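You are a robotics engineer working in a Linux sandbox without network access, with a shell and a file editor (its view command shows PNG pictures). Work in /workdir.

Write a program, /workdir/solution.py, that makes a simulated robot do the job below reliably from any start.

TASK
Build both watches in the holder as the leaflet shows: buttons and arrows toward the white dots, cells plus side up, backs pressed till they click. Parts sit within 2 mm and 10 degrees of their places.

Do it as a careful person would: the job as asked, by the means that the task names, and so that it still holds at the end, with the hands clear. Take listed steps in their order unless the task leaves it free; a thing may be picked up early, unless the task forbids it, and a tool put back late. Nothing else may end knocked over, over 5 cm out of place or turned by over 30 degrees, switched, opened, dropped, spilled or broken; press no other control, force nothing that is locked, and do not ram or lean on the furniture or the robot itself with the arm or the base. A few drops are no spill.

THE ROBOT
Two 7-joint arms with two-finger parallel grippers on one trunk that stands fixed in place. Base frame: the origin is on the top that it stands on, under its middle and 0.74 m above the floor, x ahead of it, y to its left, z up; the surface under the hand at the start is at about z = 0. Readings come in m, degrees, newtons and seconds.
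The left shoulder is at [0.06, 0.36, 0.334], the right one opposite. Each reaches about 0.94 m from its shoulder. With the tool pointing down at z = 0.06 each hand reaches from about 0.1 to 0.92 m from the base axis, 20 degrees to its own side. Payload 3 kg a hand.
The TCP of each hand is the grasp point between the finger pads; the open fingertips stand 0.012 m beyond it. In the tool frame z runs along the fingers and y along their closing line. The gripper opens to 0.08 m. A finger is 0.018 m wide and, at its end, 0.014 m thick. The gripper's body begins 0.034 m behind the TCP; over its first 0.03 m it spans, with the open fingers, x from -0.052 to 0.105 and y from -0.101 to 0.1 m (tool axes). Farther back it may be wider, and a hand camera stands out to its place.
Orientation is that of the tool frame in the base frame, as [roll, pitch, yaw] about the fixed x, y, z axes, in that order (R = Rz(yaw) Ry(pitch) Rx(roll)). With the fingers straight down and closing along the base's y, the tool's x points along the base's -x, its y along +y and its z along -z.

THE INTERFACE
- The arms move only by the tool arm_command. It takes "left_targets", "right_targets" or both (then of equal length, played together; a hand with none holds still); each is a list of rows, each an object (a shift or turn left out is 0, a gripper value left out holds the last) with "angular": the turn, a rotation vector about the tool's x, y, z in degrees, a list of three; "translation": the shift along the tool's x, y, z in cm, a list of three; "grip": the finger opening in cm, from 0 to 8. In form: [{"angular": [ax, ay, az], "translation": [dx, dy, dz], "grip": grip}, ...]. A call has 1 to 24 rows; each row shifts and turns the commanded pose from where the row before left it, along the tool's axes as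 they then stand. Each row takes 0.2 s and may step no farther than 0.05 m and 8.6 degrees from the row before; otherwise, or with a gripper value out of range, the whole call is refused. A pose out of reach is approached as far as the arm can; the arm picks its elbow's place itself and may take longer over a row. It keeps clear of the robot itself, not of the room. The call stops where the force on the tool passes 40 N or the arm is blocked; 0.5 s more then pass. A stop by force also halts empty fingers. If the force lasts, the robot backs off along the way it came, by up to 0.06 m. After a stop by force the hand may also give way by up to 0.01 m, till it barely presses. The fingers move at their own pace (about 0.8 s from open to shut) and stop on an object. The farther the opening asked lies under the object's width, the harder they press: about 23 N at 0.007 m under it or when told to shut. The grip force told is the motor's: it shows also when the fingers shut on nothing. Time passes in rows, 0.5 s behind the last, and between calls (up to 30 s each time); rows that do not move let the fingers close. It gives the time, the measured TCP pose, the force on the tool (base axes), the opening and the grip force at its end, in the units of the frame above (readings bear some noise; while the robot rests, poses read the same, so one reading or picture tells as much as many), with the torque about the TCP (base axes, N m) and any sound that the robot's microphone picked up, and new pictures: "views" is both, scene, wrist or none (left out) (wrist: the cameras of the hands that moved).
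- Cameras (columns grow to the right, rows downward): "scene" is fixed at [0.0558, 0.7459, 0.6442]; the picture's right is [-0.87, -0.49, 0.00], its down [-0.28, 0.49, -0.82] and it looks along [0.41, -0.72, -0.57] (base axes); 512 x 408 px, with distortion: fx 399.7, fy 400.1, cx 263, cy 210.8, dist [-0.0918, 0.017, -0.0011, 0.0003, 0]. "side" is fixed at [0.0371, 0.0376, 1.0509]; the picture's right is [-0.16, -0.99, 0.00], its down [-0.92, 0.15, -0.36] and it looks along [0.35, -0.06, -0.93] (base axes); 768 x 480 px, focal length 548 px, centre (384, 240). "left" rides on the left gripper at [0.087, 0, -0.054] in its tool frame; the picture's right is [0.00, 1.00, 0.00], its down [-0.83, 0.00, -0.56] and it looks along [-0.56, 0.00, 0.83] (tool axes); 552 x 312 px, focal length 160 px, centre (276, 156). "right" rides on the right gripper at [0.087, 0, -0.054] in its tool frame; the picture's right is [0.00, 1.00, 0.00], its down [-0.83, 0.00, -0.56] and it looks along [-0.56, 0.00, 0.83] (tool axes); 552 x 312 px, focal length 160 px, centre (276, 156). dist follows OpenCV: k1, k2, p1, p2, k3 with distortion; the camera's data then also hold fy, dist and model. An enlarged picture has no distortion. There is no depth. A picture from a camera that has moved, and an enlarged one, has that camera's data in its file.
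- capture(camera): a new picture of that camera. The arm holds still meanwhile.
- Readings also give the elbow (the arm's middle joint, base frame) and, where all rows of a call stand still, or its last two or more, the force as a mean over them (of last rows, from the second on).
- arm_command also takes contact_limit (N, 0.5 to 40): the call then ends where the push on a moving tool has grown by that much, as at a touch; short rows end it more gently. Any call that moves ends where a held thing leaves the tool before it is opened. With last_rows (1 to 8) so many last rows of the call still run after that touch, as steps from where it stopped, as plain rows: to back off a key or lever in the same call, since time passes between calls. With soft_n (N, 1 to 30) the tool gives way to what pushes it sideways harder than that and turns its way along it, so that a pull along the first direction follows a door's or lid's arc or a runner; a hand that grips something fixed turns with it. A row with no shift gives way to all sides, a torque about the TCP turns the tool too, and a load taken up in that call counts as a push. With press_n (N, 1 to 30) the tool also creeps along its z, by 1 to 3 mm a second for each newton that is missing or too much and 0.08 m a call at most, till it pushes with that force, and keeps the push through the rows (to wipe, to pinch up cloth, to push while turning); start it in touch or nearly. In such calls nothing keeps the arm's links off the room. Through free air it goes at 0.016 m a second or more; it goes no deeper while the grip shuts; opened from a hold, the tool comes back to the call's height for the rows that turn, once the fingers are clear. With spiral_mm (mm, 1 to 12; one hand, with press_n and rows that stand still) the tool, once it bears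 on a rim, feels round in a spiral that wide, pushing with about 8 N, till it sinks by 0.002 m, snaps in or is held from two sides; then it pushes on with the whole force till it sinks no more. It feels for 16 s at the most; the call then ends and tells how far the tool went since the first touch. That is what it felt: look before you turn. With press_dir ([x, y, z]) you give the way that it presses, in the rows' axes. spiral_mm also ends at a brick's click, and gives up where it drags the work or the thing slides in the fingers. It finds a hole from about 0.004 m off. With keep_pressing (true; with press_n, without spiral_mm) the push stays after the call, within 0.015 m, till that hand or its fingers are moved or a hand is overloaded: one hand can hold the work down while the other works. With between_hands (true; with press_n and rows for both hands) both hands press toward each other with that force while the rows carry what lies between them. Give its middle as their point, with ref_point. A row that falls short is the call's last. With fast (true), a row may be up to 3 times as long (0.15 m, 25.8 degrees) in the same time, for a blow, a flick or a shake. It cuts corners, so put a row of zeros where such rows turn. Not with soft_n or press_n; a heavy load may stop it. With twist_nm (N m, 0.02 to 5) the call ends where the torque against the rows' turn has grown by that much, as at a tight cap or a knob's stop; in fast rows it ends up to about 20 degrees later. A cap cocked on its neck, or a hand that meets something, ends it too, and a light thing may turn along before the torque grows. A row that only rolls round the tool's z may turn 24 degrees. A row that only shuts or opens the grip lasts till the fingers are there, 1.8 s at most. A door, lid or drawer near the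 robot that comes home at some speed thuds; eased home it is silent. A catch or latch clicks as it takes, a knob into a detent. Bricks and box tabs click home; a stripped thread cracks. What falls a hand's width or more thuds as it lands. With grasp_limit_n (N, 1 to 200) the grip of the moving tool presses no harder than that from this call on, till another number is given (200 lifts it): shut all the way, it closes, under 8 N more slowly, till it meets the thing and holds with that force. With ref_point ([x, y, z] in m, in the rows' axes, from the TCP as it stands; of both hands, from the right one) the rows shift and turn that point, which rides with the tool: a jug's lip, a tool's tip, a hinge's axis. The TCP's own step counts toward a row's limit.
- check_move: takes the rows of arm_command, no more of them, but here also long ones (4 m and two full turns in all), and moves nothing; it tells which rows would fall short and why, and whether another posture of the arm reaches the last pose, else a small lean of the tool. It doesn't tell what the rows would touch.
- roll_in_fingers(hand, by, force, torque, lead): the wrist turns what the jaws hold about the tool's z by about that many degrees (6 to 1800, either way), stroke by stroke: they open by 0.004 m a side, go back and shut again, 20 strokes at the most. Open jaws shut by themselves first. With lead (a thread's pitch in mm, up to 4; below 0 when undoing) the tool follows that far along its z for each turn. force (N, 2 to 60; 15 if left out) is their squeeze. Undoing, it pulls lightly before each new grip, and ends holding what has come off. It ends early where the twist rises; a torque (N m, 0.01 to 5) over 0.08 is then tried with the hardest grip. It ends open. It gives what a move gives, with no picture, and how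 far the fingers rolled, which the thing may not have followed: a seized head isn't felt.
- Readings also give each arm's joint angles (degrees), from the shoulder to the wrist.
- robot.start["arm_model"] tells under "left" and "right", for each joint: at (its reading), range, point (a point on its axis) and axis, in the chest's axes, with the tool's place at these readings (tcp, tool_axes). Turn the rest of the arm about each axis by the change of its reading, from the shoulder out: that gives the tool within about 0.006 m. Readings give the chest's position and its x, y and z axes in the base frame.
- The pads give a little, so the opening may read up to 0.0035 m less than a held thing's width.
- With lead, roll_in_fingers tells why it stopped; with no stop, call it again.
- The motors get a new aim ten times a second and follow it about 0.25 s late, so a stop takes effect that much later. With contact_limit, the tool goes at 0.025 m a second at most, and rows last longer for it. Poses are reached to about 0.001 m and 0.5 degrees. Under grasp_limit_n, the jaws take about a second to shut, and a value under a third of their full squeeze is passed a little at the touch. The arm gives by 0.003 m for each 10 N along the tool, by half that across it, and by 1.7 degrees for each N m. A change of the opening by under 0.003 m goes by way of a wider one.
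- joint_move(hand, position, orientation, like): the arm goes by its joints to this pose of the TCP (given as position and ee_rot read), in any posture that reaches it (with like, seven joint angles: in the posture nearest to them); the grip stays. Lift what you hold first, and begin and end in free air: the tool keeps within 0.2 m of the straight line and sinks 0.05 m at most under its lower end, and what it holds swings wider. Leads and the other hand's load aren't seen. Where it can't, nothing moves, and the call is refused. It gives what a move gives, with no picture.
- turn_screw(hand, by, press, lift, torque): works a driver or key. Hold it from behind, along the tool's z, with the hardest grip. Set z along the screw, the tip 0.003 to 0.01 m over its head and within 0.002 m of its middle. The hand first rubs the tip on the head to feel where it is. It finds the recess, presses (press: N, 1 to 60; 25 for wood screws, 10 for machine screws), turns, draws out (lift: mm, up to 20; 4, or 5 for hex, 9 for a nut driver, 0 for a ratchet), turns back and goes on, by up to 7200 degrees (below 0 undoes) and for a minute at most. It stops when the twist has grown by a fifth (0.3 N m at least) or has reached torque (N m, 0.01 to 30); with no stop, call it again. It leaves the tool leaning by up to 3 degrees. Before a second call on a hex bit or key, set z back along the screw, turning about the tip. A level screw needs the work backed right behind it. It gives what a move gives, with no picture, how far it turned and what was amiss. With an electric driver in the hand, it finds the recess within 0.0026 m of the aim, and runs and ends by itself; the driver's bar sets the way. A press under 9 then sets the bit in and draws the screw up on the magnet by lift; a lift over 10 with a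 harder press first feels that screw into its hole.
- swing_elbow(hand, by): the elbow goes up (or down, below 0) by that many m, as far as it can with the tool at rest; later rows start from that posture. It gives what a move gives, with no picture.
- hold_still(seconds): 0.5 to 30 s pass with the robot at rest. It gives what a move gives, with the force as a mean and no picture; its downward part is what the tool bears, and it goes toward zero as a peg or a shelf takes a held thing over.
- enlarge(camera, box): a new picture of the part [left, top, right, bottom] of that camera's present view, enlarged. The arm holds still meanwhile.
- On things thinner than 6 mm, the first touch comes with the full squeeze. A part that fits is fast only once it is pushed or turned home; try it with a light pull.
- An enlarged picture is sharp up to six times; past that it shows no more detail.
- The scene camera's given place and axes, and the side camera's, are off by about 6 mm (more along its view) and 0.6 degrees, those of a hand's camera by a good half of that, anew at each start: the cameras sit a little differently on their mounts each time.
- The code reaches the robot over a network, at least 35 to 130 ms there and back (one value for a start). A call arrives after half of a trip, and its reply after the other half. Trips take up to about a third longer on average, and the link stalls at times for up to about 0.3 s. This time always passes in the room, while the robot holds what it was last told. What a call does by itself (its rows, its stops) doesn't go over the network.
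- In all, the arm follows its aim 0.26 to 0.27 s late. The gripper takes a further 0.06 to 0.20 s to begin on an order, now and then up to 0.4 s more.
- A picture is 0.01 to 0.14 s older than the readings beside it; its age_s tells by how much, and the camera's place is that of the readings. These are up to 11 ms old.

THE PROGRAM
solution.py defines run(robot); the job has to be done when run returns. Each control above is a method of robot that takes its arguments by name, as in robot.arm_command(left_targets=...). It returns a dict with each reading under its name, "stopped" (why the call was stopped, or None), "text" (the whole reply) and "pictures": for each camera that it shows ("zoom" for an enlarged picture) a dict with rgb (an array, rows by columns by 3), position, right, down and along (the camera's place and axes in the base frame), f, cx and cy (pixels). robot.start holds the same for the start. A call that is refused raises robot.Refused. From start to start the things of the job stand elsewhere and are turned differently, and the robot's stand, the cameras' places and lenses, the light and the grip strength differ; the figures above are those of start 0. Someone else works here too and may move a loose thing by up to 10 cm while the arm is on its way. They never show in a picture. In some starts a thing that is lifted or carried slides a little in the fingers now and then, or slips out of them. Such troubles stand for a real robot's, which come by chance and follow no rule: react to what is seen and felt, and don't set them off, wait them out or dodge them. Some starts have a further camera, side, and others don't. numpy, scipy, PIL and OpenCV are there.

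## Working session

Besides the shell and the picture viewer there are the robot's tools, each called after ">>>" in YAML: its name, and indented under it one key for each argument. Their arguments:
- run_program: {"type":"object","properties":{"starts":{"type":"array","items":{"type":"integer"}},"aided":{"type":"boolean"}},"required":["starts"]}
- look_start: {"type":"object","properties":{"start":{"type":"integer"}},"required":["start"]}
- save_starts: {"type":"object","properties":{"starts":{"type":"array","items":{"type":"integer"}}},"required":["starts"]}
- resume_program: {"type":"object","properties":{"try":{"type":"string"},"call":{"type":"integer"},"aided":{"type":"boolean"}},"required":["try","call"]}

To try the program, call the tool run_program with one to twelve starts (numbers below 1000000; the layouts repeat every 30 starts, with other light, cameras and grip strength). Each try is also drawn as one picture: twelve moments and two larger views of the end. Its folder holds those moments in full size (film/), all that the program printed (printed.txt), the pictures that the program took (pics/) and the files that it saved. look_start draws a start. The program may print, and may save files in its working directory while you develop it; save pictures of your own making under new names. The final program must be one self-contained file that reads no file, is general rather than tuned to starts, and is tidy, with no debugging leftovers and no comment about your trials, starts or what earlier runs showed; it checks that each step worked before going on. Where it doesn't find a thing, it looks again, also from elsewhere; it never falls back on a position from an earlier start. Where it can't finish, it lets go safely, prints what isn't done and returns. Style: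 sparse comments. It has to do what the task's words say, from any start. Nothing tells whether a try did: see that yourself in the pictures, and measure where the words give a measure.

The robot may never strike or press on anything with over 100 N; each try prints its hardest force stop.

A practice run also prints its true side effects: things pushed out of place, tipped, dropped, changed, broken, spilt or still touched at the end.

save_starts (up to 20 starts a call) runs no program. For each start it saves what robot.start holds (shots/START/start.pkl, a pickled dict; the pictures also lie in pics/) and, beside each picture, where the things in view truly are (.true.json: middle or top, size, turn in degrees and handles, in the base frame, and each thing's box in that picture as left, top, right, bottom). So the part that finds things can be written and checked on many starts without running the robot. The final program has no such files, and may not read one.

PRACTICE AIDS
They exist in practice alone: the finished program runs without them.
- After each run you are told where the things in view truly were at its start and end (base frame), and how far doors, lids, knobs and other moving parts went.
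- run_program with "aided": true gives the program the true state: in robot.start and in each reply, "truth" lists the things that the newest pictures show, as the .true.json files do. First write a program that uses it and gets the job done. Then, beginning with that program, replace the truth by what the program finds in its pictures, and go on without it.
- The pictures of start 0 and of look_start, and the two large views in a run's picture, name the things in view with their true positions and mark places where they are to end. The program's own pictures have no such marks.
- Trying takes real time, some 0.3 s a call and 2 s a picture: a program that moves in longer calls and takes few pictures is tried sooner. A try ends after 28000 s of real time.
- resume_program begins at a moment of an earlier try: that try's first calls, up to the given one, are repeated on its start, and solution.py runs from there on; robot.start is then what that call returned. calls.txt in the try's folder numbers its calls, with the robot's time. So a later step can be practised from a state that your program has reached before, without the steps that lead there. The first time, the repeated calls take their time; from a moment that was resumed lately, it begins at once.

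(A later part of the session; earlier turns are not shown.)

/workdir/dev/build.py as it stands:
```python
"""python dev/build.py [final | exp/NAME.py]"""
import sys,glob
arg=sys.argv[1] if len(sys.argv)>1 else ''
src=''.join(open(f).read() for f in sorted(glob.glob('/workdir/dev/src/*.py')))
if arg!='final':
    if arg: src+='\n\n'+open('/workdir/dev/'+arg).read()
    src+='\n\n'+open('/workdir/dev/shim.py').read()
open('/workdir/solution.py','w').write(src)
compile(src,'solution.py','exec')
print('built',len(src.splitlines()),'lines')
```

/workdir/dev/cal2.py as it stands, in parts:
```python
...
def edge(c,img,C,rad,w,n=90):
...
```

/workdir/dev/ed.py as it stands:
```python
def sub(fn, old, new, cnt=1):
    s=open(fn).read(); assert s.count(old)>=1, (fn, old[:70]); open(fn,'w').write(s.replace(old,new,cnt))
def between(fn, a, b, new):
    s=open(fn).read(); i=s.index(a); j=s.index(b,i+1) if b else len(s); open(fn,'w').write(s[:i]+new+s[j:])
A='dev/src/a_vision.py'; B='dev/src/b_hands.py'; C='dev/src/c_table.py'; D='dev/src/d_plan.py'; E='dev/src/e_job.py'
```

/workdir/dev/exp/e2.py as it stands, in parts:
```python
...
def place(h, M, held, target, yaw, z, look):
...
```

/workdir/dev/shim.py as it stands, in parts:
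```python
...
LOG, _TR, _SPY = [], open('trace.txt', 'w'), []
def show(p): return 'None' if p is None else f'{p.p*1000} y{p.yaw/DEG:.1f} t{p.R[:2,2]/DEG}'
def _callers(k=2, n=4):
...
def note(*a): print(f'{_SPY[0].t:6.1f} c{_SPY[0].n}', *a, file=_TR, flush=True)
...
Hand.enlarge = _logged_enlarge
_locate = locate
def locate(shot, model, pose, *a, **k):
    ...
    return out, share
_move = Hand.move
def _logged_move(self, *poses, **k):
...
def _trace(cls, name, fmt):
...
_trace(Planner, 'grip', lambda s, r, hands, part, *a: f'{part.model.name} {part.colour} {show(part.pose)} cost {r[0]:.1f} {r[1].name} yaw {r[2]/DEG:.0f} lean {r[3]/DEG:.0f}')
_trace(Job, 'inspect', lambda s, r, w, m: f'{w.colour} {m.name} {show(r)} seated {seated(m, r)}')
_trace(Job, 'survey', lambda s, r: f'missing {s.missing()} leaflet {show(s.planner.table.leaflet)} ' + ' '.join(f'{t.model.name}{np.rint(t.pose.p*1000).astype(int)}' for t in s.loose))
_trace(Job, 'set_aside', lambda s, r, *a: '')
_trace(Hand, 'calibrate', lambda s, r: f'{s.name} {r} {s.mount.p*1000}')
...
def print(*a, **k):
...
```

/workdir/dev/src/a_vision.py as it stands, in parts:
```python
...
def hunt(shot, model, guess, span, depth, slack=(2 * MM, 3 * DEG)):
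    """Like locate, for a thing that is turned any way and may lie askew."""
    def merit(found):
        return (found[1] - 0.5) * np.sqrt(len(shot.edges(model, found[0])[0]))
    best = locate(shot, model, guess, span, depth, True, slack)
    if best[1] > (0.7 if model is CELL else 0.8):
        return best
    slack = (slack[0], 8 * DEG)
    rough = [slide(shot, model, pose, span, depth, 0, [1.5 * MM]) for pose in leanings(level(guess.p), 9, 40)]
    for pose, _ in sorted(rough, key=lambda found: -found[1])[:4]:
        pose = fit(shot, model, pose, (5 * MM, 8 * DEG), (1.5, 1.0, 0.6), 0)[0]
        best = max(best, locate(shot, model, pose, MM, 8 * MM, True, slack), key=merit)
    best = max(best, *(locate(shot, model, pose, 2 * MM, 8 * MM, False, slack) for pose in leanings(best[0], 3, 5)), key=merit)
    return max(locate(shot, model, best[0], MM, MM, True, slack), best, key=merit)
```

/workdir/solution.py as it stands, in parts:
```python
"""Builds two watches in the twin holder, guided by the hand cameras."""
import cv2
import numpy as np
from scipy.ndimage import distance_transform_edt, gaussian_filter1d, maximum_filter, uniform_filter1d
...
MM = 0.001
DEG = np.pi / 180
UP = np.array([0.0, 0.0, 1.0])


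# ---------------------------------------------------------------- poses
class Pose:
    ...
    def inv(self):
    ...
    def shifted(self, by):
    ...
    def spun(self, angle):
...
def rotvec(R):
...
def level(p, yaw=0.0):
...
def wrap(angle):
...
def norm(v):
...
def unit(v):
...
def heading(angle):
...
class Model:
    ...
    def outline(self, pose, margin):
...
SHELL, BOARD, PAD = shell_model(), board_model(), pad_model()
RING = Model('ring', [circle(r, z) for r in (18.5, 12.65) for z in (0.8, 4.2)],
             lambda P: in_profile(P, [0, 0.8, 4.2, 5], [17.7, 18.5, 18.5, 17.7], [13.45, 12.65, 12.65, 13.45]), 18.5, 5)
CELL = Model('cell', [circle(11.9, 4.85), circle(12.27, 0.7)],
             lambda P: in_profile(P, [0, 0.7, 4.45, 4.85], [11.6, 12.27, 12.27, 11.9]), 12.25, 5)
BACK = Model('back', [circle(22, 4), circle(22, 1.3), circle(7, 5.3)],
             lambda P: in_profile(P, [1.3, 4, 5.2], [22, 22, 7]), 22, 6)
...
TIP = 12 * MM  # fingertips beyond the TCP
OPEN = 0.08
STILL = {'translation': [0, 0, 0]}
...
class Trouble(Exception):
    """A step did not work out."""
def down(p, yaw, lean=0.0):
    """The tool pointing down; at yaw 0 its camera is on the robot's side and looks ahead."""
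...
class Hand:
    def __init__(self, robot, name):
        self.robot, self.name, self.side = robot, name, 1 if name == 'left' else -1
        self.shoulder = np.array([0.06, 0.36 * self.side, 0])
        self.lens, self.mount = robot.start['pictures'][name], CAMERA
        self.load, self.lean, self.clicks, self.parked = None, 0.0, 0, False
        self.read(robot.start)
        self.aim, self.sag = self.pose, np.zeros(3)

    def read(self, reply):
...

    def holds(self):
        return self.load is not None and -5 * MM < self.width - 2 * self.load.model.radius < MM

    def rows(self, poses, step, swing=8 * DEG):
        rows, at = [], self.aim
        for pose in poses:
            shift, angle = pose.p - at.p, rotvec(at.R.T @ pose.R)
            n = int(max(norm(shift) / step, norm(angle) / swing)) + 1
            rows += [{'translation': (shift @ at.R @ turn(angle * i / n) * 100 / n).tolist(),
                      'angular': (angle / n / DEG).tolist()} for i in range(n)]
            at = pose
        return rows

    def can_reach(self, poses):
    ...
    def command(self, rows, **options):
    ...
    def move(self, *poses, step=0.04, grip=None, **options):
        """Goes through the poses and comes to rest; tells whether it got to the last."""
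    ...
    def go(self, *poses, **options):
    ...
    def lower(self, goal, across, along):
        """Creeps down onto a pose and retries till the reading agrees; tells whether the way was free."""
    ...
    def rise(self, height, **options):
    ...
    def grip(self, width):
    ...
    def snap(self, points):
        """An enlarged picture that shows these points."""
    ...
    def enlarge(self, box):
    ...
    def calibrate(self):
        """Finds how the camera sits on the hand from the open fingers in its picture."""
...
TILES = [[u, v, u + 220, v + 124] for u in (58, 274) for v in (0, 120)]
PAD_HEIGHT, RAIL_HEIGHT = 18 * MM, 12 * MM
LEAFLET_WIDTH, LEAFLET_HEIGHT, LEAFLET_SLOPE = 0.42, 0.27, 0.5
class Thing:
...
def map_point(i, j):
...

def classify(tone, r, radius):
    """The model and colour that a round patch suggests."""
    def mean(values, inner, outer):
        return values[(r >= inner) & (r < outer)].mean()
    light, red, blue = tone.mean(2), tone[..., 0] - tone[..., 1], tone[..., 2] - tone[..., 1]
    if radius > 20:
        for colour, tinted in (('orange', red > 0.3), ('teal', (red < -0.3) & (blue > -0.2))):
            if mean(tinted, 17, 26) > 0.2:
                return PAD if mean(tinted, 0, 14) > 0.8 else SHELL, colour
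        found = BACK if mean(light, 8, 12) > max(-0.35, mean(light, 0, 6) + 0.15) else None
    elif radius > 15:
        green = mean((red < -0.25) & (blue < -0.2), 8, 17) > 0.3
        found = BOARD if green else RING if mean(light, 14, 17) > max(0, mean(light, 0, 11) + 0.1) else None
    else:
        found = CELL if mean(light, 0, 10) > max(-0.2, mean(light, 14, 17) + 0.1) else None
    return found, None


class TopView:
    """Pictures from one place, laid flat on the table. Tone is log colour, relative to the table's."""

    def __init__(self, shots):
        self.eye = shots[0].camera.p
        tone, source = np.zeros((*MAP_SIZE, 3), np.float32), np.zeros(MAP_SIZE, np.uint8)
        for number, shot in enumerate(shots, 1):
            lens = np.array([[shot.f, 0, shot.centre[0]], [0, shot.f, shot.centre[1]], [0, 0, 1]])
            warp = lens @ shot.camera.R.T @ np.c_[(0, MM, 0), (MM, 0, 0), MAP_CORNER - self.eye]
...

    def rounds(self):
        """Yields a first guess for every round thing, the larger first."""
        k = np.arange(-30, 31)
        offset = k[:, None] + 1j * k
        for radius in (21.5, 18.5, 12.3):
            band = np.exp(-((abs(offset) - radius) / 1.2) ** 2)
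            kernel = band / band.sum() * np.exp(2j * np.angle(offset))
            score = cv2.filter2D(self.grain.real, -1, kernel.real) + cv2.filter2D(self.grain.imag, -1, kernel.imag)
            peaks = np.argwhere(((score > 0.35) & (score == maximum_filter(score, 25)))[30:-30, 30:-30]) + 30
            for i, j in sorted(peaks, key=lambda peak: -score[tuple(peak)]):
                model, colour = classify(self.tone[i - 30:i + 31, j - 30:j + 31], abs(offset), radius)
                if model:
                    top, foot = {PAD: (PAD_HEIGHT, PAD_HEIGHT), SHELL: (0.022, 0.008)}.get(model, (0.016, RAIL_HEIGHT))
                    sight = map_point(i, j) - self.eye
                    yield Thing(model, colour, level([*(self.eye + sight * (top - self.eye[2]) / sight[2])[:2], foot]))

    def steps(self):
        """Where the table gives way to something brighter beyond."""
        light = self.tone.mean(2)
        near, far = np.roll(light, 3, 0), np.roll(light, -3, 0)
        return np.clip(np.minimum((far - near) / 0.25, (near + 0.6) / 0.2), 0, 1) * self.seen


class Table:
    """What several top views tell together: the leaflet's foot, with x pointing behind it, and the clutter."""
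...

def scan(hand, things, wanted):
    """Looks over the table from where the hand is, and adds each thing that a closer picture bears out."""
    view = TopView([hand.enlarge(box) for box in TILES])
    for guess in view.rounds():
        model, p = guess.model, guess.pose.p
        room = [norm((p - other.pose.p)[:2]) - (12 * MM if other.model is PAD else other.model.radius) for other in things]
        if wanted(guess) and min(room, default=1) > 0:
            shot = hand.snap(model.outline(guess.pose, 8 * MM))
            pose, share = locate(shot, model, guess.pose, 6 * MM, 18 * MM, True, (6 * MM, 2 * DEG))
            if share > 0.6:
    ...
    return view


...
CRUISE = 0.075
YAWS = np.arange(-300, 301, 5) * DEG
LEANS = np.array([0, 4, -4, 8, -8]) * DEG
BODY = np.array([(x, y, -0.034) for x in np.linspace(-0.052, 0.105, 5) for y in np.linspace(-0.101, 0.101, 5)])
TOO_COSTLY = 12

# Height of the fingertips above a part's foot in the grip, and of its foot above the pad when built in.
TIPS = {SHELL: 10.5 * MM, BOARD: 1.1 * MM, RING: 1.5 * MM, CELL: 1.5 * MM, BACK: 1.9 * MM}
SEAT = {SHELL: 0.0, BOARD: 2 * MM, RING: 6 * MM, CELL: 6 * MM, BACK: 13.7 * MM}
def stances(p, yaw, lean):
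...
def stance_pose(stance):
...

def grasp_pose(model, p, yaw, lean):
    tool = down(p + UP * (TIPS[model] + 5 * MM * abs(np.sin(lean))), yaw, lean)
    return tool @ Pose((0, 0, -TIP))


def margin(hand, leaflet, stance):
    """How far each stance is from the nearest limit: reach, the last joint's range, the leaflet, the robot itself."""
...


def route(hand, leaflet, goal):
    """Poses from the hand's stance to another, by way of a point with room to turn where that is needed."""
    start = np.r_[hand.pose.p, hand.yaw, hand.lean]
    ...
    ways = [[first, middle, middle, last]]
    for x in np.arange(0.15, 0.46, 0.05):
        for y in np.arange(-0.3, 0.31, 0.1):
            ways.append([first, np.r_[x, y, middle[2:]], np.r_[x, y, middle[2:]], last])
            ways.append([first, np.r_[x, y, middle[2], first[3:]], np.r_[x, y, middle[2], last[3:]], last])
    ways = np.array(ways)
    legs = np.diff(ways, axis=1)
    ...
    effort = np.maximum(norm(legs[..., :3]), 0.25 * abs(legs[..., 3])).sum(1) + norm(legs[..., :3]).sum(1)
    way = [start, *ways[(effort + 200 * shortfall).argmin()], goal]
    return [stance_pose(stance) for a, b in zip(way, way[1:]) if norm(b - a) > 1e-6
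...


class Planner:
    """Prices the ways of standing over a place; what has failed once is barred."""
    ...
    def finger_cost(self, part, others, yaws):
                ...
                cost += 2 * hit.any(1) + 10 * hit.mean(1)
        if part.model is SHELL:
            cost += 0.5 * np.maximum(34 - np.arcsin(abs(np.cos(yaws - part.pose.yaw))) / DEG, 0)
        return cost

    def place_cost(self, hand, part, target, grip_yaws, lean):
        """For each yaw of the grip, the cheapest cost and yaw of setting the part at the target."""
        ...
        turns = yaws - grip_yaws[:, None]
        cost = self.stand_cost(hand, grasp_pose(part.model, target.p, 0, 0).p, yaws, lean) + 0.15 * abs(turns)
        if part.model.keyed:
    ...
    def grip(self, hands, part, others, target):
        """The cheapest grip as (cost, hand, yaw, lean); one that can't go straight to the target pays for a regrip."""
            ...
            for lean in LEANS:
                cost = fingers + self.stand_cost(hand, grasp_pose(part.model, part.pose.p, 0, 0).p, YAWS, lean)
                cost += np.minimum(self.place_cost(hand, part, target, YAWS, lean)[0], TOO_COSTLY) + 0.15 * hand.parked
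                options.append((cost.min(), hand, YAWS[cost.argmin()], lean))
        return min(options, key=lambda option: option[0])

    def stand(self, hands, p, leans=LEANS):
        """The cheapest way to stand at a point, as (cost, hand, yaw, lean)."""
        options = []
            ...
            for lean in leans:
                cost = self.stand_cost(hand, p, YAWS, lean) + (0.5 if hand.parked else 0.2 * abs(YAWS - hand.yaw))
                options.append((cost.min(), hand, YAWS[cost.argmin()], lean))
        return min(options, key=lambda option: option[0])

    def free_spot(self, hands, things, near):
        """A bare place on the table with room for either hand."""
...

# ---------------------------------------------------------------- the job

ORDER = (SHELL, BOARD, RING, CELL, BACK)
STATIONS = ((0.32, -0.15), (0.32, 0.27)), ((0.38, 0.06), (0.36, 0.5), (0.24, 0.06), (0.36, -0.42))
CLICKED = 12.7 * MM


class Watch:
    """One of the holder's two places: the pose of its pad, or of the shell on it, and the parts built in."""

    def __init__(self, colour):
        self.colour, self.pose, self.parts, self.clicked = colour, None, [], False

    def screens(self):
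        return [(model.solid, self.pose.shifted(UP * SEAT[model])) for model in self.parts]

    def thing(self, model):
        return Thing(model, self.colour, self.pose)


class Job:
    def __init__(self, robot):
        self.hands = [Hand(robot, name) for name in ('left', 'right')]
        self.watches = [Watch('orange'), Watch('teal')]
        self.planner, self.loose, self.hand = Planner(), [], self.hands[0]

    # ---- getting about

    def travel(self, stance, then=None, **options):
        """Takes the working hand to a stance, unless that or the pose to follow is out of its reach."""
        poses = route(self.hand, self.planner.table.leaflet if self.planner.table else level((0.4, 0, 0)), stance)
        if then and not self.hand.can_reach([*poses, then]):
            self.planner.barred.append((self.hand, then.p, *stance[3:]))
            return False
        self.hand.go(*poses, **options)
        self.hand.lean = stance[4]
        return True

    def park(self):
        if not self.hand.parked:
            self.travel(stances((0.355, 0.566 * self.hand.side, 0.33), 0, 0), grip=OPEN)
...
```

View /workdir/view/a.png

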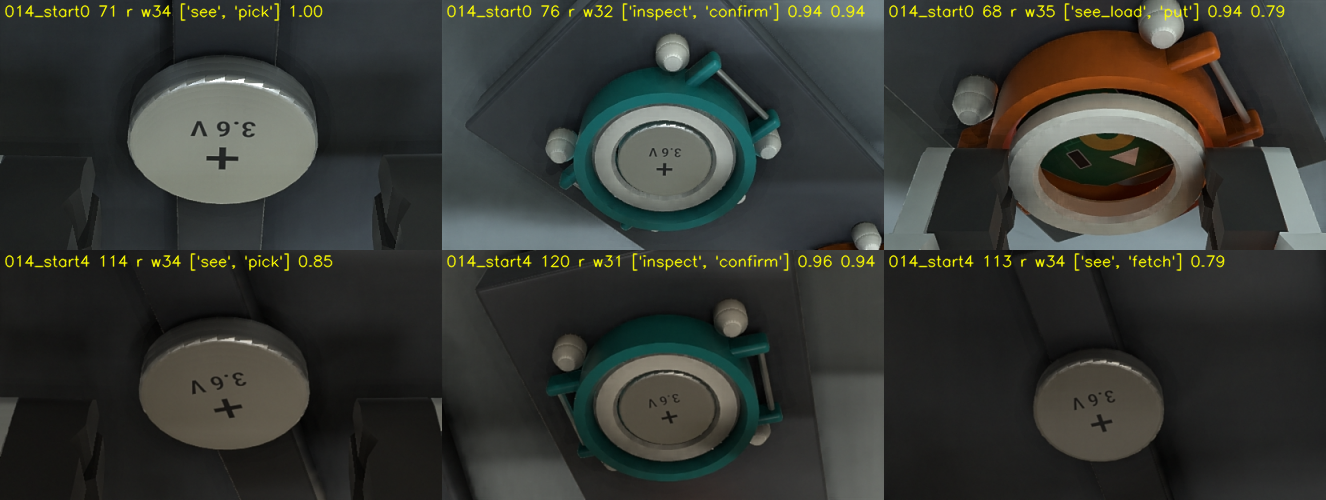

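```bash
cd /workdir && python - <<'E'
import sys; sys.path.insert(0,'dev')
from ed import *
# hands
between(B,"    def holds(self):","    def rows(",'''    def holds(self):
        return self.load is not None and self.width > 2.5 * MM

''')
# table
between(C,"def classify(","class TopView",'''def classify(tone, r, radius):
    """The models that a round patch suggests, and its colour."""
    def mean(values, inner, outer):
        return values[(r >= inner) & (r < outer)].mean()
    light, red, blue = tone.mean(2), tone[..., 0] - tone[..., 1], tone[..., 2] - tone[..., 1]
    if radius > 20:
        models = [BACK] * bool(mean(light, 8, 12) > max(-0.35, mean(light, 0, 6) + 0.15))
        for colour, tinted in (('orange', red > 0.3), ('teal', (red < -0.3) & (blue > -0.2))):
            if mean(tinted, 17, 26) > 0.2:
                return [PAD] if mean(tinted, 0, 14) > 0.8 else [SHELL, *models], colour
        return models, None
    if radius < 15:
        return [CELL] * bool(mean(light, 0, 10) > max(-0.2, mean(light, 14, 17) + 0.1)), None
    if mean((red < -0.25) & (blue < -0.2), 8, 17) > 0.3:
        return [BOARD, RING], None
    return [RING] * bool(mean(light, 14, 17) > max(0, mean(light, 0, 11) + 0.1)), None


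''')
between(C,"    def rounds(self):","    def steps(",'''    def rounds(self):
        """Yields the place, likely models and colour of every round thing, the larger first."""
        k = np.arange(-30, 31)
        offset = k[:, None] + 1j * k
        for radius in (21.5, 18.5, 12.3):
            band = np.exp(-((abs(offset) - radius) / 1.2) ** 2)
            kernel = band / band.sum() * np.exp(2j * np.angle(offset))
            score = cv2.filter2D(self.grain.real, -1, kernel.real) + cv2.filter2D(self.grain.imag, -1, kernel.imag)
            peaks = np.argwhere(((score > 0.35) & (score == maximum_filter(score, 25)))[30:-30, 30:-30]) + 30
            for i, j in sorted(peaks, key=lambda peak: -score[tuple(peak)]):
                yield map_point(i, j), *classify(self.tone[i - 30:i + 31, j - 30:j + 31], abs(offset), radius)

    def guess(self, model, p):
        top, foot = {PAD: (PAD_HEIGHT, PAD_HEIGHT), SHELL: (0.022, 0.008)}.get(model, (0.016, RAIL_HEIGHT))
        return level([*(self.eye + (p - self.eye) * (top - self.eye[2]) / (p - self.eye)[2])[:2], foot])

''')
between(C,"def scan(",None,'''def scan(hand, things, wanted, dropped):
    """Looks over the table from where the hand is, and adds each thing that a closer picture bears out."""
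    def new(model, p):
        return all(norm((p - other.pose.p)[:2]) > (10 * MM if model is dropped or other.model is PAD else other.model.radius)
                   for other in things)
    view = TopView([hand.enlarge(box) for box in TILES])
    for p, models, colour in view.rounds():
        models = [model for model in models if wanted(p) and new(model, p)]
        if models:
            shot, found = hand.snap(models[0].outline(view.guess(models[0], p), 10 * MM)), []
            for model in models:
                search = hunt if model is dropped else partial(locate, turning=True)
                found.append((*search(shot, model, view.guess(model, p), 6 * MM, 22 * MM, slack=(6 * MM, 2 * DEG)), model))
                if found[-1][1] > 0.85:
                    break
            pose, share, model = max(found, key=lambda result: result[1])
            if share > 0.65 and new(model, pose.p):
                things.append(Thing(model, colour if model in (PAD, SHELL) else None, pose))
    return view
''')
sub(A,"import cv2\n","from functools import partial\n\nimport cv2\n")
# planning
sub(D,"TOO_COSTLY = 12\n","TOO_COSTLY = 12\nASKEW = 5 * DEG\n")
between(D,"def grasp_pose(","def margin(",'''def grasp_pose(model, pose, yaw=0.0, lean=0.0):
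    return down(pose(UP * TIPS[model]) + UP * 5 * MM * abs(np.sin(lean)), yaw, lean) @ Pose((0, 0, -TIP))


''')
sub(D,"def route(hand, leaflet, goal):","def route(hand, leaflet, goal, shun=()):")
sub(D,'''    """Poses from the hand's stance to another, by way of a point with room to turn where that is needed."""''',
'''    """Poses from the hand's stance to another, with room to turn, and round the points to shun."""''')
sub(D,'''    for x in np.arange(0.15, 0.46, 0.05):
        for y in np.arange(-0.3, 0.31, 0.1):
            ways.append([first, np.r_[x, y, middle[2:]], np.r_[x, y, middle[2:]], last])
            ways.append([first, np.r_[x, y, middle[2], first[3:]], np.r_[x, y, middle[2], last[3:]], last])
''','''    vias = [(x, y) for x in np.arange(0.15, 0.46, 0.05) for y in np.arange(-0.3, 0.31, 0.1)]
    for via in vias + [(p + 0.07 * heading(k * np.pi / 4))[:2] for p in shun for k in range(8)]:
        ways.append([first, np.r_[via, middle[2:]], np.r_[via, middle[2:]], last])
        ways.append([first, np.r_[via, middle[2], first[3:]], np.r_[via, middle[2], last[3:]], last])
''')
sub(D,"    way = [start, *ways","""    for p in shun:
        effort += 20 * np.maximum(0.055 - norm(along[..., :2] - p[:2]), 0).max((1, 2))
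    way = [start, *ways""")
sub(D,"        if part.model is SHELL:\n            cost += 0.5","        cost += (heading(yaws + np.pi / 2) @ part.pose.R[:, 2] / (6 * DEG)) ** 2\n        if part.model is SHELL:\n            cost += 0.5")
sub(D,"grasp_pose(part.model, target.p, 0, 0).p","grasp_pose(part.model, target).p")
sub(D,"""grasp_pose(part.model, part.pose.p, 0, 0).p, YAWS, lean)
                cost += np.minimum(self.place_cost(hand, part, target, YAWS, lean)[0], TOO_COSTLY) + 0.15 * hand.parked
""","""grasp_pose(part.model, part.pose).p, YAWS, lean) + 0.15 * hand.parked
                if part.pose.tilt < ASKEW:
                    cost += np.minimum(self.place_cost(hand, part, target, YAWS, lean)[0], TOO_COSTLY)
""")
sub(D,'''    def stand(self, hands, p, leans=LEANS):
        """The cheapest way to stand at a point, as (cost, hand, yaw, lean)."""''','''    def stand(self, hands, p, leans=LEANS, closing=np.zeros(3)):
        """The cheapest way to stand at a point, closing along a line if one is given, as (cost, hand, yaw, lean)."""''')
sub(D,"""0.2 * abs(YAWS - hand.yaw))
""","""0.2 * abs(YAWS - hand.yaw))
                cost += 10 * (heading(YAWS) @ closing) ** 2
""")
open(E,'w').write('''

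# ---------------------------------------------------------------- the job

ORDER = (SHELL, BOARD, RING, CELL, BACK)
STATIONS = (0.32, -0.15), (0.32, 0.27)
FURTHER_STATIONS = (0.38, 0.06), (0.36, 0.5), (0.24, 0.06), (0.36, -0.42)
PITCH = 90 * MM  # from the teal place to the orange one
CLICKED = 12.7 * MM  # the back's foot above the pad


class Watch:
    """One of the holder's two places: the pose of its pad, or of the shell on it, and the parts built in."""

    def __init__(self, colour, side):
        self.colour, self.side, self.pose, self.parts, self.clicked = colour, side, None, [], False

    def seat(self, model):
        return self.pose.shifted(UP * SEAT[model])

    def screens(self):
        return [(model.solid, self.seat(model)) for model in self.parts]

    def resembles(self, thing):
        top = BACK if BACK in self.parts else SHELL if self.parts else PAD
        return (thing.model is top and thing.colour in (None, self.colour) and thing.pose.tilt < ASKEW
                and abs(thing.pose.p[2] - PAD_HEIGHT - SEAT.get(top, 0)) < 7 * MM)

    def contains(self, thing):
        return norm((thing.pose.p - self.pose.p)[:2]) < 10 * MM and thing.model in (*self.parts, BOARD, RING, CELL)


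def seated(model, offset):
    return (norm(offset.p[:2]) < 1.8 * MM and offset.tilt < 3.2 * DEG
            and -2 * MM < offset.p[2] - SEAT[model] < 1.1 * MM and (not model.keyed or abs(offset.yaw) < 7 * DEG))


class Job:
    def __init__(self, robot):
        self.hands = [Hand(robot, name) for name in ('left', 'right')]
        self.watches = [Watch('orange', 1), Watch('teal', -1)]
        self.planner, self.hand = Planner(), self.hands[0]
        self.loose, self.holder_seen, self.target = [], False, None

    # ---- getting about

    def travel(self, stance, then=None, **options):
        """Takes the working hand to a stance, unless that or the pose to follow is out of its reach."""
        shun = [watch.pose.p for watch in self.watches if self.hand.holds() and norm(watch.pose.p[:2] - stance[:2]) > 0.03]
        poses = route(self.hand, self.planner.table.leaflet if self.planner.table else level((0.4, 0, 0)), stance, shun)
        if then and not self.hand.can_reach([*poses, then]):
            self.planner.barred.append((self.hand, then.p, *stance[3:]))
            return False
        self.hand.go(*poses, **options)
        self.hand.lean = stance[4]
        return True

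    def park(self):
        if not self.hand.parked:
            self.travel(stances(self.hand.rest, 0, 0), grip=OPEN)
            self.hand.parked = True

    def use(self, hand):
        if hand is not self.hand:
            self.park()
            self.hand = hand

    def hover(self, watch, height, closing=np.zeros(3)):
        """Brings whichever hand suits over a watch, such that its fingertips can get down to this height."""
        p = watch.pose.p + UP * (height + TIP)
        for _ in range(12):
            _, hand, yaw, lean = self.planner.stand(self.hands, p, closing=closing)
            self.use(hand)
            if self.travel(stances((*p[:2], CRUISE), yaw, lean), down(p, yaw, lean), grip=0.07):
                return
        raise Trouble('no hand reaches the holder')

    def obstacles(self):
        return self.loose + [Thing(model, None, watch.pose) for watch in self.watches for model in [PAD, *watch.parts[:1]]]

    # ---- finding things

    def prepare(self):
        for self.hand in self.hands:
            self.hand.go(down((*self.hand.pose.p[:2], self.hand.rest[2]), 0), down(self.hand.rest, 0), grip=OPEN)
            for yaw in (0, 25, -25, 50):
                self.hand.go(down(self.hand.rest, yaw * DEG * self.hand.side))
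                if self.hand.calibrate():
                    break
            self.hand.parked = True

    def survey(self, dropped=None):
        """Looks the table over, from more places while something is missing; after a mishap, from above it first."""
        things, views = [], []
        here = [tuple(np.clip(self.hand.pose.p[:2] + (0.06, 0), (0.25, -0.4), (0.45, 0.45)))] if dropped else []
        first = here + sorted(STATIONS, key=lambda xy: abs(xy[1] - self.hand.pose.p[1]))
        for stations in (first, *zip(FURTHER_STATIONS)):
            for number, xy in enumerate(stations):
                if norm(xy - self.hand.shoulder[:2]) > 0.72 and not self.hand.holds():
                    self.use(next(hand for hand in self.hands if hand is not self.hand))
                stance = stances((*xy, 0.33), 0, 20 * DEG)

                def wanted(p):
                    away = norm(p[:2] - np.array(stations[number:]))
                    return away[0] < min(0.35, away.min() + 0.03) and norm(p[:2]) > 0.06
                if self.travel(stance, stance_pose(stance)):
                    views.append(scan(self.hand, things, wanted, dropped))
            if views:
                self.planner.table = Table(views)
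                self.take_stock([thing for thing in things if not self.planner.table.printed(thing.pose.p)])
                if not self.missing():
                    break
        if not self.holder_seen:
            raise Trouble('the holder is nowhere to be seen')

    def take_stock(self, things):
        """Tells the holder's two places from the loose parts."""
        axis = self.watches[0].pose.R[:, 0] if self.watches[0].pose else UP
        found = {watch: max(filter(watch.resembles, things), key=lambda thing: watch.side * thing.pose.p @ axis, default=None)
                 for watch in self.watches}
        self.holder_seen = all(found.values()) or any(thing and thing.model.keyed for thing in found.values())
        if self.holder_seen:
            for watch, other in (self.watches, self.watches[::-1]):
                pose = (found[watch] or found[other]).pose
                if not found[watch]:
                    pose = pose @ Pose((PITCH * watch.side, 0, 0))
                elif not found[watch].model.keyed:
                    x, y, _ = (pose.p - found[other].pose.p) * watch.side
                    pose = level(pose.p, np.arctan2(y, x))
                watch.pose = level((*pose.p[:2], PAD_HEIGHT), pose.yaw)
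            self.loose = [thing for thing in things
                          if thing.model is not PAD and not any(watch.contains(thing) for watch in self.watches)]

    def missing(self):
        known = [thing.model for thing in self.loose] + [model for watch in self.watches for model in watch.parts]
        known += [self.hand.load.model] if self.hand.holds() else []
        return [model for model in ORDER if known.count(model) < 2] + [PAD] * (not self.holder_seen)

    def see(self, part, span):
        """Updates a loose part's pose from where the hand stands."""
        shot = self.hand.snap(part.model.outline(part.pose, span + 5 * MM))
        shot.screens += [screen for watch in self.watches for screen in watch.screens()[:1]]
        pose, share = follow(shot, part.model, part.pose, span, 1.6 * span)
        if share < 0.7:
            raise Trouble(f'the {part.model.name} is not where it was')
        part.pose = pose

    def see_load(self, watch=None, span=0.0):
        """Updates the pose of what the hand holds, and of the watch that it is meant for, from one picture."""
        hand, load = self.hand, self.hand.load
        if not hand.holds():
            raise Trouble(f'the {load.model.name} has left the fingers')
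        part = hand.pose @ load.pose
        base = SHELL if watch and watch.parts else PAD
        around = [base.outline(watch.pose, span + 4 * MM)] if watch else []
        shot = hand.snap(np.vstack([load.model.outline(part, 6 * MM), *around]))
        shot.screens += watch.screens() if watch else []
        part, share = follow(shot, load.model, part, 5 * MM, 5 * MM)
        if share < 0.6:
            raise Trouble(f'the {load.model.name} sits badly in the fingers')
        load.pose = hand.pose.inv() @ part
        if watch:
            shot.screens = [shot.screens[0], (load.model.solid, part), *watch.screens()[1:]]
            self.see_base(shot, watch, base, span)

    def see_base(self, shot, watch, base, span):
        slack = (max(span / 4, 0.4 * MM), 0.5 * DEG + 1.5 * DEG * (span > 2 * MM))
        pose, share = locate(shot, base, watch.pose, span, min(span, 2 * MM), slack=slack)
        if share > 0.6:
            watch.pose = pose
        elif span > 2 * MM:
            raise Trouble('the holder is not where it was')

    def inspect(self, watch, model):
        """The pose of such a part in or on the watch, relative to its pad or shell; None if none is seen."""
        shot = self.hand.snap(PAD.outline(watch.pose, 12 * MM))
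        fingers, below = shot.screens, watch.screens()[:ORDER.index(model)]
        shot.screens = fingers + below
        part, share = locate(shot, model, watch.seat(model), 3 * MM, 3 * MM, True, (MM, 3 * DEG))
        if share < 0.8:
            part, share = max((part, share), hunt(shot, model, watch.pose.shifted(UP * 12 * MM), 22 * MM, 14 * MM), key=lambda r: r[1])
        if share < 0.7:
            return None
        base = PAD if model in (SHELL, BACK) else SHELL
        shot.screens = fingers + [(model.solid, part)] + below[base is SHELL:]
        self.see_base(shot, watch, base, 3 * MM if seated(model, watch.pose.inv() @ part) else 2 * MM)
        return watch.pose.inv() @ part

    # ---- handling

    def fetch(self, part, watch):
        for _ in range(20):
            others = [thing for thing in self.obstacles() if thing is not part]
            _, hand, yaw, lean = self.planner.grip(self.hands, part, others, watch.pose)
            self.use(hand)
            before, grasp = part.pose, grasp_pose(part.model, part.pose, yaw, lean)
            if self.travel(stances((*grasp.p[:2], CRUISE), yaw, lean), grasp, grip=2 * part.model.radius + 10 * MM):
                self.see(part, 13 * MM)
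                change = abs(rotvec(part.pose.R @ before.R.T))
                if norm(change[:2]) < 5 * DEG and (change[2] < 8 * DEG or not part.model.keyed):
                    if self.pick(part, yaw, lean):
                        return
                    self.planner.barred += [(either, grasp.p, yaw + k * np.pi, leaning)
                                            for either in self.hands for k in range(-3, 4) for leaning in LEANS]
        raise Trouble(f'no grip on the {part.model.name} works')

    def pick(self, part, yaw, lean):
        hand, model = self.hand, part.model
        clearance = model.height - TIPS[model] + 4 * MM + 9 * MM * np.sin(part.pose.tilt)
        if hand.move(grasp_pose(model, part.pose, yaw, lean).shifted(UP * clearance), step=0.02, contact_limit=6):
            self.see(part, 2 * MM)
            hand.lower(grasp_pose(model, part.pose, yaw, lean), 1.2 * MM, 0.6 * MM)
        if hand.pose.p[2] > grasp_pose(model, part.pose, yaw, lean).p[2] + MM:
            hand.rise(CRUISE)
            return False
        hand.load = Thing(model, part.colour, hand.pose.inv() @ part.pose)
        self.loose.remove(part)
        hand.grip(0)
        hand.rise(CRUISE, step=0.015)
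        self.see_load()
        return True

    def deliver(self, watch):
        """Takes the held part to its seat; False if this grip won't do for that."""
        hand, load = self.hand, self.hand.load
        for _ in range(6):
            part = Thing(load.model, load.colour, hand.pose @ load.pose)
            cost, yaw = np.ravel(self.planner.place_cost(hand, part, watch.pose, np.array([hand.yaw]), hand.lean))
            if cost > TOO_COSTLY or part.pose.tilt > ASKEW:
                break
            goal = self.release_pose(watch, yaw)
            if self.travel(stances((*goal.p[:2], CRUISE), yaw, hand.lean), goal, step=0.03):
                return self.put(watch, yaw)
        return False

    def release_pose(self, watch, yaw):
        """The tool's pose with the held part over its seat, as low as the fingers allow."""
        load, lean = self.hand.load, self.hand.lean
        if load.model.keyed:
            yaw += wrap(watch.pose.yaw - (down((0, 0, 0), yaw, lean) @ load.pose).yaw)
        tool = down((0, 0, 0), yaw, lean)
        foot = tool(load.pose.p)
        height = SEAT[load.model] + 0.3 * MM
        if load.model is not SHELL:
            height = max(height, SHELL.height + 0.7 * MM + foot[2] + TIP + 9 * MM * abs(np.sin(lean)))
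        return tool.shifted(watch.pose.p + UP * height - foot)

    def put(self, watch, yaw):
        hand, model = self.hand, self.hand.load.model
        self.see_load(watch, 7 * MM)
        if (hand.pose @ hand.load.pose).tilt > ASKEW:
            return False
        hand.go(self.release_pose(watch, yaw).shifted(UP * (11 if model is SHELL else 5) * MM), step=0.015, contact_limit=6)
        self.see_load(watch, 2 * MM)
        for attempt in range(5):
            hand.lower(self.release_pose(watch, yaw), 0.45 * MM, 0.6 * MM)
            self.see_load(watch, MM)
            goal = self.release_pose(watch, yaw)
            miss, twist = goal.p - hand.pose.p, norm(rotvec(goal.R.T @ hand.pose.R))
            if norm(miss[:2]) < (0.6 + 0.1 * attempt) * MM and miss[2] > -1.5 * MM and twist < 1.5 * DEG:
                return True
            hand.go(goal.shifted(UP * 4 * MM))
        return False

    def release(self):
        self.hand.grip(min(OPEN, max(self.hand.width, 2 * self.hand.load.model.radius) + 7 * MM))
        self.hand.load = None
        self.hand.rise(CRUISE, step=0.015)

    def set_aside(self):
        """Lays the held part on the bare table, from where it can be taken anew."""
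        hand, load = self.hand, self.hand.load
        spot = level(self.planner.free_spot(self.hands, self.obstacles(), self.target.pose.p))
        p = grasp_pose(load.model, spot).p
        for _ in range(12):
            _, _, yaw, lean = self.planner.stand([hand], p, [hand.lean])
            if self.travel(stances((*p[:2], CRUISE), yaw, lean), down(p, yaw, lean), step=0.03):
                break
        else:
            raise Trouble(f'there is no place to put the {load.model.name} down')
        hand.move(down(p - UP * 4 * MM, yaw, lean), step=5 * MM, contact_limit=3)
        part = hand.pose @ load.pose
        self.release()
        self.loose.append(Thing(load.model, load.colour, level((*part.p[:2], 0), part.yaw)))
        self.see(self.loose[-1], 8 * MM)

    def confirm(self, watch, model):
        """Checks on a part that should be in the watch, and sees to it if it lies badly; False if it isn't there."""
        for _ in range(6):
            offset = self.inspect(watch, model)
            if offset is None:
                return False
            if seated(model, offset):
                watch.pose = watch.pose @ offset if model is SHELL else watch.pose
                watch.parts.append(model)
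                return True
            if model in (SHELL, BACK) or norm(offset.p[:2]) > 15 * MM or offset.p[2] + TIPS[model] > SHELL.height:
                self.loose.append(Thing(model, watch.colour if model is SHELL else None, watch.pose @ offset))
                return True
            if offset.p[2] + model.height + model.radius * np.sin(offset.tilt) > SHELL.height + 1.3 * MM:
                self.centre(watch, model, offset)
            else:
                self.tamp(watch, model, offset)
        raise Trouble(f'the {model.name} of the {watch.colour} watch does not settle')

    def reach_in(self, watch, height):
        """The tool's pose with the fingertips on the watch's axis, this high above the pad."""
        return down(watch.pose.p + UP * height, self.hand.yaw, self.hand.lean) @ Pose((0, 0, -TIP))

    def centre(self, watch, model, offset):
        """Closes the fingers just above the rim, to push in a part that has caught on an edge."""
        height = SHELL.height + 0.7 * MM
        self.hover(watch, height, watch.pose.R @ unit(offset.p * (1, 1, 0)))
        self.inspect(watch, model)
        self.hand.lower(self.reach_in(watch, height + 9 * MM * abs(np.sin(self.hand.lean))), 0.5 * MM, 0.5 * MM)
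        self.hand.grip(2 * model.radius)
        self.hand.grip(2 * model.radius + 12 * MM)
        self.hand.rise(CRUISE, step=0.015)

    def touch(self, watch, height):
        """Sets the shut fingertips on what lies in the watch, about this high above the pad."""
        self.hand.go(self.reach_in(watch, max(height, SHELL.height) + 12 * MM), step=0.015, grip=0)
        self.hand.lower(self.reach_in(watch, max(height, SHELL.height) + 3 * MM), 0.8 * MM, MM)
        self.hand.move(self.reach_in(watch, height - 4 * MM), step=1.5 * MM, contact_limit=3)

    def tamp(self, watch, model, offset):
        """Presses lightly on a part inside the shell and rocks it, turning it to its key if it has one."""
        self.hover(watch, SEAT[model] + model.height)
        offset = self.inspect(watch, model) or offset
        self.touch(watch, SEAT[model] + model.height)
        twist = np.clip(offset.yaw, -60 * DEG, 60 * DEG) if model.keyed else 0
        shift = watch.pose.R @ offset.p * (-1, -1, 0)
        shift *= min(1, 2.5 * MM / (norm(shift) + 1e-9))
        start = self.hand.pose.shifted(shift)
        self.hand.move(*(start.spun(twist + rock * DEG) for rock in (0, 3, -3, 0)), step=MM, press_n=4)
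        self.hand.rise(CRUISE, step=0.015)
        self.hand.grip(0.05)

    def press(self, watch):
        """Presses the back with the shut fingertips, harder step by step, till it clicks."""
        self.hover(watch, SEAT[BACK] + BACK.height)
        hand, clicks = self.hand, self.hand.clicks
        back = self.inspect(watch, BACK)
        if back is None or not seated(BACK, back):
            raise Trouble(f'the back of the {watch.colour} watch is not where it was')
        self.touch(watch, SEAT[BACK] + BACK.height)
        for force in (11, 15, 20, 26):
            hand.command([STILL] * 6, press_n=force, press_dir=(-UP @ hand.pose.R).tolist())
            if hand.clicks > clicks:
                break
        hand.rise(CRUISE, step=0.015)
        hand.grip(0.05)
        back = self.inspect(watch, BACK)
        watch.clicked = bool(back) and seated(BACK, back) and (hand.clicks > clicks or back.p[2] < CLICKED + 0.4 * MM)
        if not watch.clicked:
            raise Trouble(f'the back of the {watch.colour} watch has not clicked')

    # ---- the leaflet's steps

    def waiting(self, model):
        return [watch for watch in self.watches if model not in watch.parts]

    def advance(self, model):
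        """Takes one part of this kind a step nearer to its place."""
        if not self.hand.holds():
            pairs = [(part, watch) for part in self.loose for watch in self.waiting(model)
                     if part.model is model and part.colour in (None, watch.colour)]
            if not pairs:
                raise Trouble(f'a {model.name} is missing')
            part, self.target = min(pairs, key=lambda pair: norm(pair[0].pose.p - pair[1].pose.p))
            self.fetch(part, self.target)
        try:
            if not self.deliver(self.target):
                return self.set_aside()
        except Trouble:
            if not self.hand.load or self.hand.holds() or norm((self.hand.pose.p - self.target.pose.p)[:2]) > 0.025:
                raise
        self.release()
        if not self.confirm(self.target, model):
            raise Trouble(f'the {model.name} is not in the {self.target.colour} watch')

    def recover(self, model, again):
        """Finds out how things stand after a mishap."""
        self.hand.rise(CRUISE, step=0.015)
        if not self.hand.holds():
            self.hand.load = None
            self.hand.grip(OPEN)
        self.survey(model)
        if self.hand.holds():
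            if again:
                self.set_aside()
            return
        for watch in self.waiting(model):
            if model in self.missing():
                self.hover(watch, SHELL.height)
                self.confirm(watch, model)

    def step(self, model):
        """Builds one kind of part into both watches."""
        mishaps, unsure = 0, False
        for _ in range(24):
            try:
                unpressed = [watch for watch in self.watches if BACK in watch.parts and not watch.clicked]
                if unsure:
                    self.recover(model, mishaps > 1)
                    unsure = False
                elif unpressed and not self.hand.holds():
                    self.press(unpressed[0])
                elif self.waiting(model):
                    self.advance(model)
                else:
                    return
            except Trouble as trouble:
                mishaps, unsure = mishaps + 1, True
                if mishaps > 2:
                    raise
                print(f'Looking again: {trouble}.')
        raise Trouble(f'a {model.name} cannot be built in')

    def withdraw(self):
        self.hand.rise(CRUISE, step=0.015)
        if self.hand.holds():
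            self.set_aside()
        self.park()

    def undone(self):
        return [f'{model.name} of the {watch.colour} watch' for model in ORDER for watch in self.watches
                if model not in watch.parts or model is BACK and not watch.clicked]


def run(robot):
    job = Job(robot)
    try:
        job.prepare()
        job.survey()
        for model in ORDER:
            job.step(model)
    except (Trouble, robot.Refused) as trouble:
        print(f'Giving up: {trouble}.')
    try:
        job.withdraw()
    except (Trouble, robot.Refused) as trouble:
        print(f'The hand is not back at rest: {trouble}.')
    print(f'Not done: {", ".join(job.undone())}.' if job.undone() else 'Both watches are built.')
''')
sub(B,"        self.shoulder = np.array([0.06, 0.36 * self.side, 0])\n","        self.shoulder, self.rest = np.array([0.06, 0.36 * self.side, 0]), (0.355, 0.566 * self.side, 0.33)\n")
sub(C,"\n\ndef scan(",'''
    def printed(self, p):
        """Whether a thing seen at this point can only be a picture on the leaflet."""
        x, y, _ = self.leaflet.inv()(p)
        return x > 0 and abs(y) < LEAFLET_WIDTH / 2


def scan(''')
s=open(A).read()
s+='''

def follow(shot, model, pose, span, depth):
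    """Finds a thing again near its last pose, also if it has since been turned or tipped."""
    found = locate(shot, model, pose, span, depth, slack=(2 * MM, 3 * DEG))
    return found if found[1] > GOOD else max(found, hunt(shot, model, pose, span, depth), key=lambda result: result[1])
'''
s=s.replace("    if best[1] > (0.7 if model is CELL else 0.8):","    if best[1] > GOOD:").replace("UP = np.array([0.0, 0.0, 1.0])\n","UP = np.array([0.0, 0.0, 1.0])\nGOOD = 0.78  # share of a model's edges that a sound fit meets\n")
open(A,'w').write(s)
sub('dev/shim.py',"seated {seated(m, r)}","seated {r and seated(m, r)}")
sub('dev/shim.py',"lambda s, r: f'missing {s.missing()}","lambda s, r, *a: f'missing {[m.name for m in s.missing()]}")
sub('dev/shim.py',"_trace(Job, 'set_aside', lambda s, r, *a: '')","for _n in ('set_aside', 'centre', 'tamp'): _trace(Job, _n, lambda s, r, *a: '')")
between('dev/shim.py',"_locate = locate","_move = Hand.move",'''_depth = [0]
def _logged(f):
    def wrapped(shot, model, pose, *a, **k):
        _depth[0] += 1; t0 = _time.process_time()
        try: out, share = f(shot, model, pose, *a, **k)
        finally: _depth[0] -= 1
        if hasattr(shot, 'index') and not _depth[0]:
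            LOG[shot.index]['fits'].append((model.name.upper(), (pose.p, pose.R), (out.p, out.R), share))
            note(f'  #{shot.index}', '<'.join(_callers(2, 2)), model.name, show(out), f'{share:.2f}', 'moved', (out.p - pose.p) * 1000, *['HUNTED'] * (_time.process_time() - t0 > 2.5))
        return out, share
    return wrapped
locate, hunt, follow = map(_logged, (locate, hunt, follow))
''')
E
grep -n "follow\|grasp_pose" dev/src/*.py | head -30; python dev/build.py; python -m pyflakes solution.py 2>/dev/null | head
```

```text
dev/src/a_vision.py:349:def follow(shot, model, pose, span, depth):
dev/src/d_plan.py:26:def grasp_pose(model, pose, yaw=0.0, lean=0.0):
dev/src/d_plan.py:106:        cost = self.stand_cost(hand, grasp_pose(part.model, target).p, yaws, lean) + 0.15 * abs(turns)
dev/src/d_plan.py:116:                cost = fingers + self.stand_cost(hand, grasp_pose(part.model, part.pose).p, YAWS, lean) + 0.15 * hand.parked
dev/src/e_job.py:48:        """Takes the working hand to a stance, unless that or the pose to follow is out of its reach."""
dev/src/e_job.py:143:        pose, share = follow(shot, part.model, part.pose, span, 1.6 * span)
dev/src/e_job.py:158:        part, share = follow(shot, load.model, part, 5 * MM, 5 * MM)
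dev/src/e_job.py:196:            before, grasp = part.pose, grasp_pose(part.model, part.pose, yaw, lean)
dev/src/e_job.py:210:        if hand.move(grasp_pose(model, part.pose, yaw, lean).shifted(UP * clearance), step=0.02, contact_limit=6):
dev/src/e_job.py:212:            hand.lower(grasp_pose(model, part.pose, yaw, lean), 1.2 * MM, 0.6 * MM)
dev/src/e_job.py:213:        if hand.pose.p[2] > grasp_pose(model, part.pose, yaw, lean).p[2] + MM:
dev/src/e_job.py:274:        p = grasp_pose(load.model, spot).p
built 1285 lines
```

```bash
cd /workdir && python - <<'E'
import sys; sys.path.insert(0,'dev')
from ed import *
sub(E,"def see(self, part, span):","def see(self, part, span, search=hunt):")
sub(E,"follow(shot, part.model, part.pose, span, 1.6 * span)","search(shot, part.model, part.pose, span, 1.6 * span)")
sub(E,"self.see(part, 2 * MM)","self.see(part, 2 * MM, follow)")
E
python dev/build.py
```

```text
built 1285 lines
```

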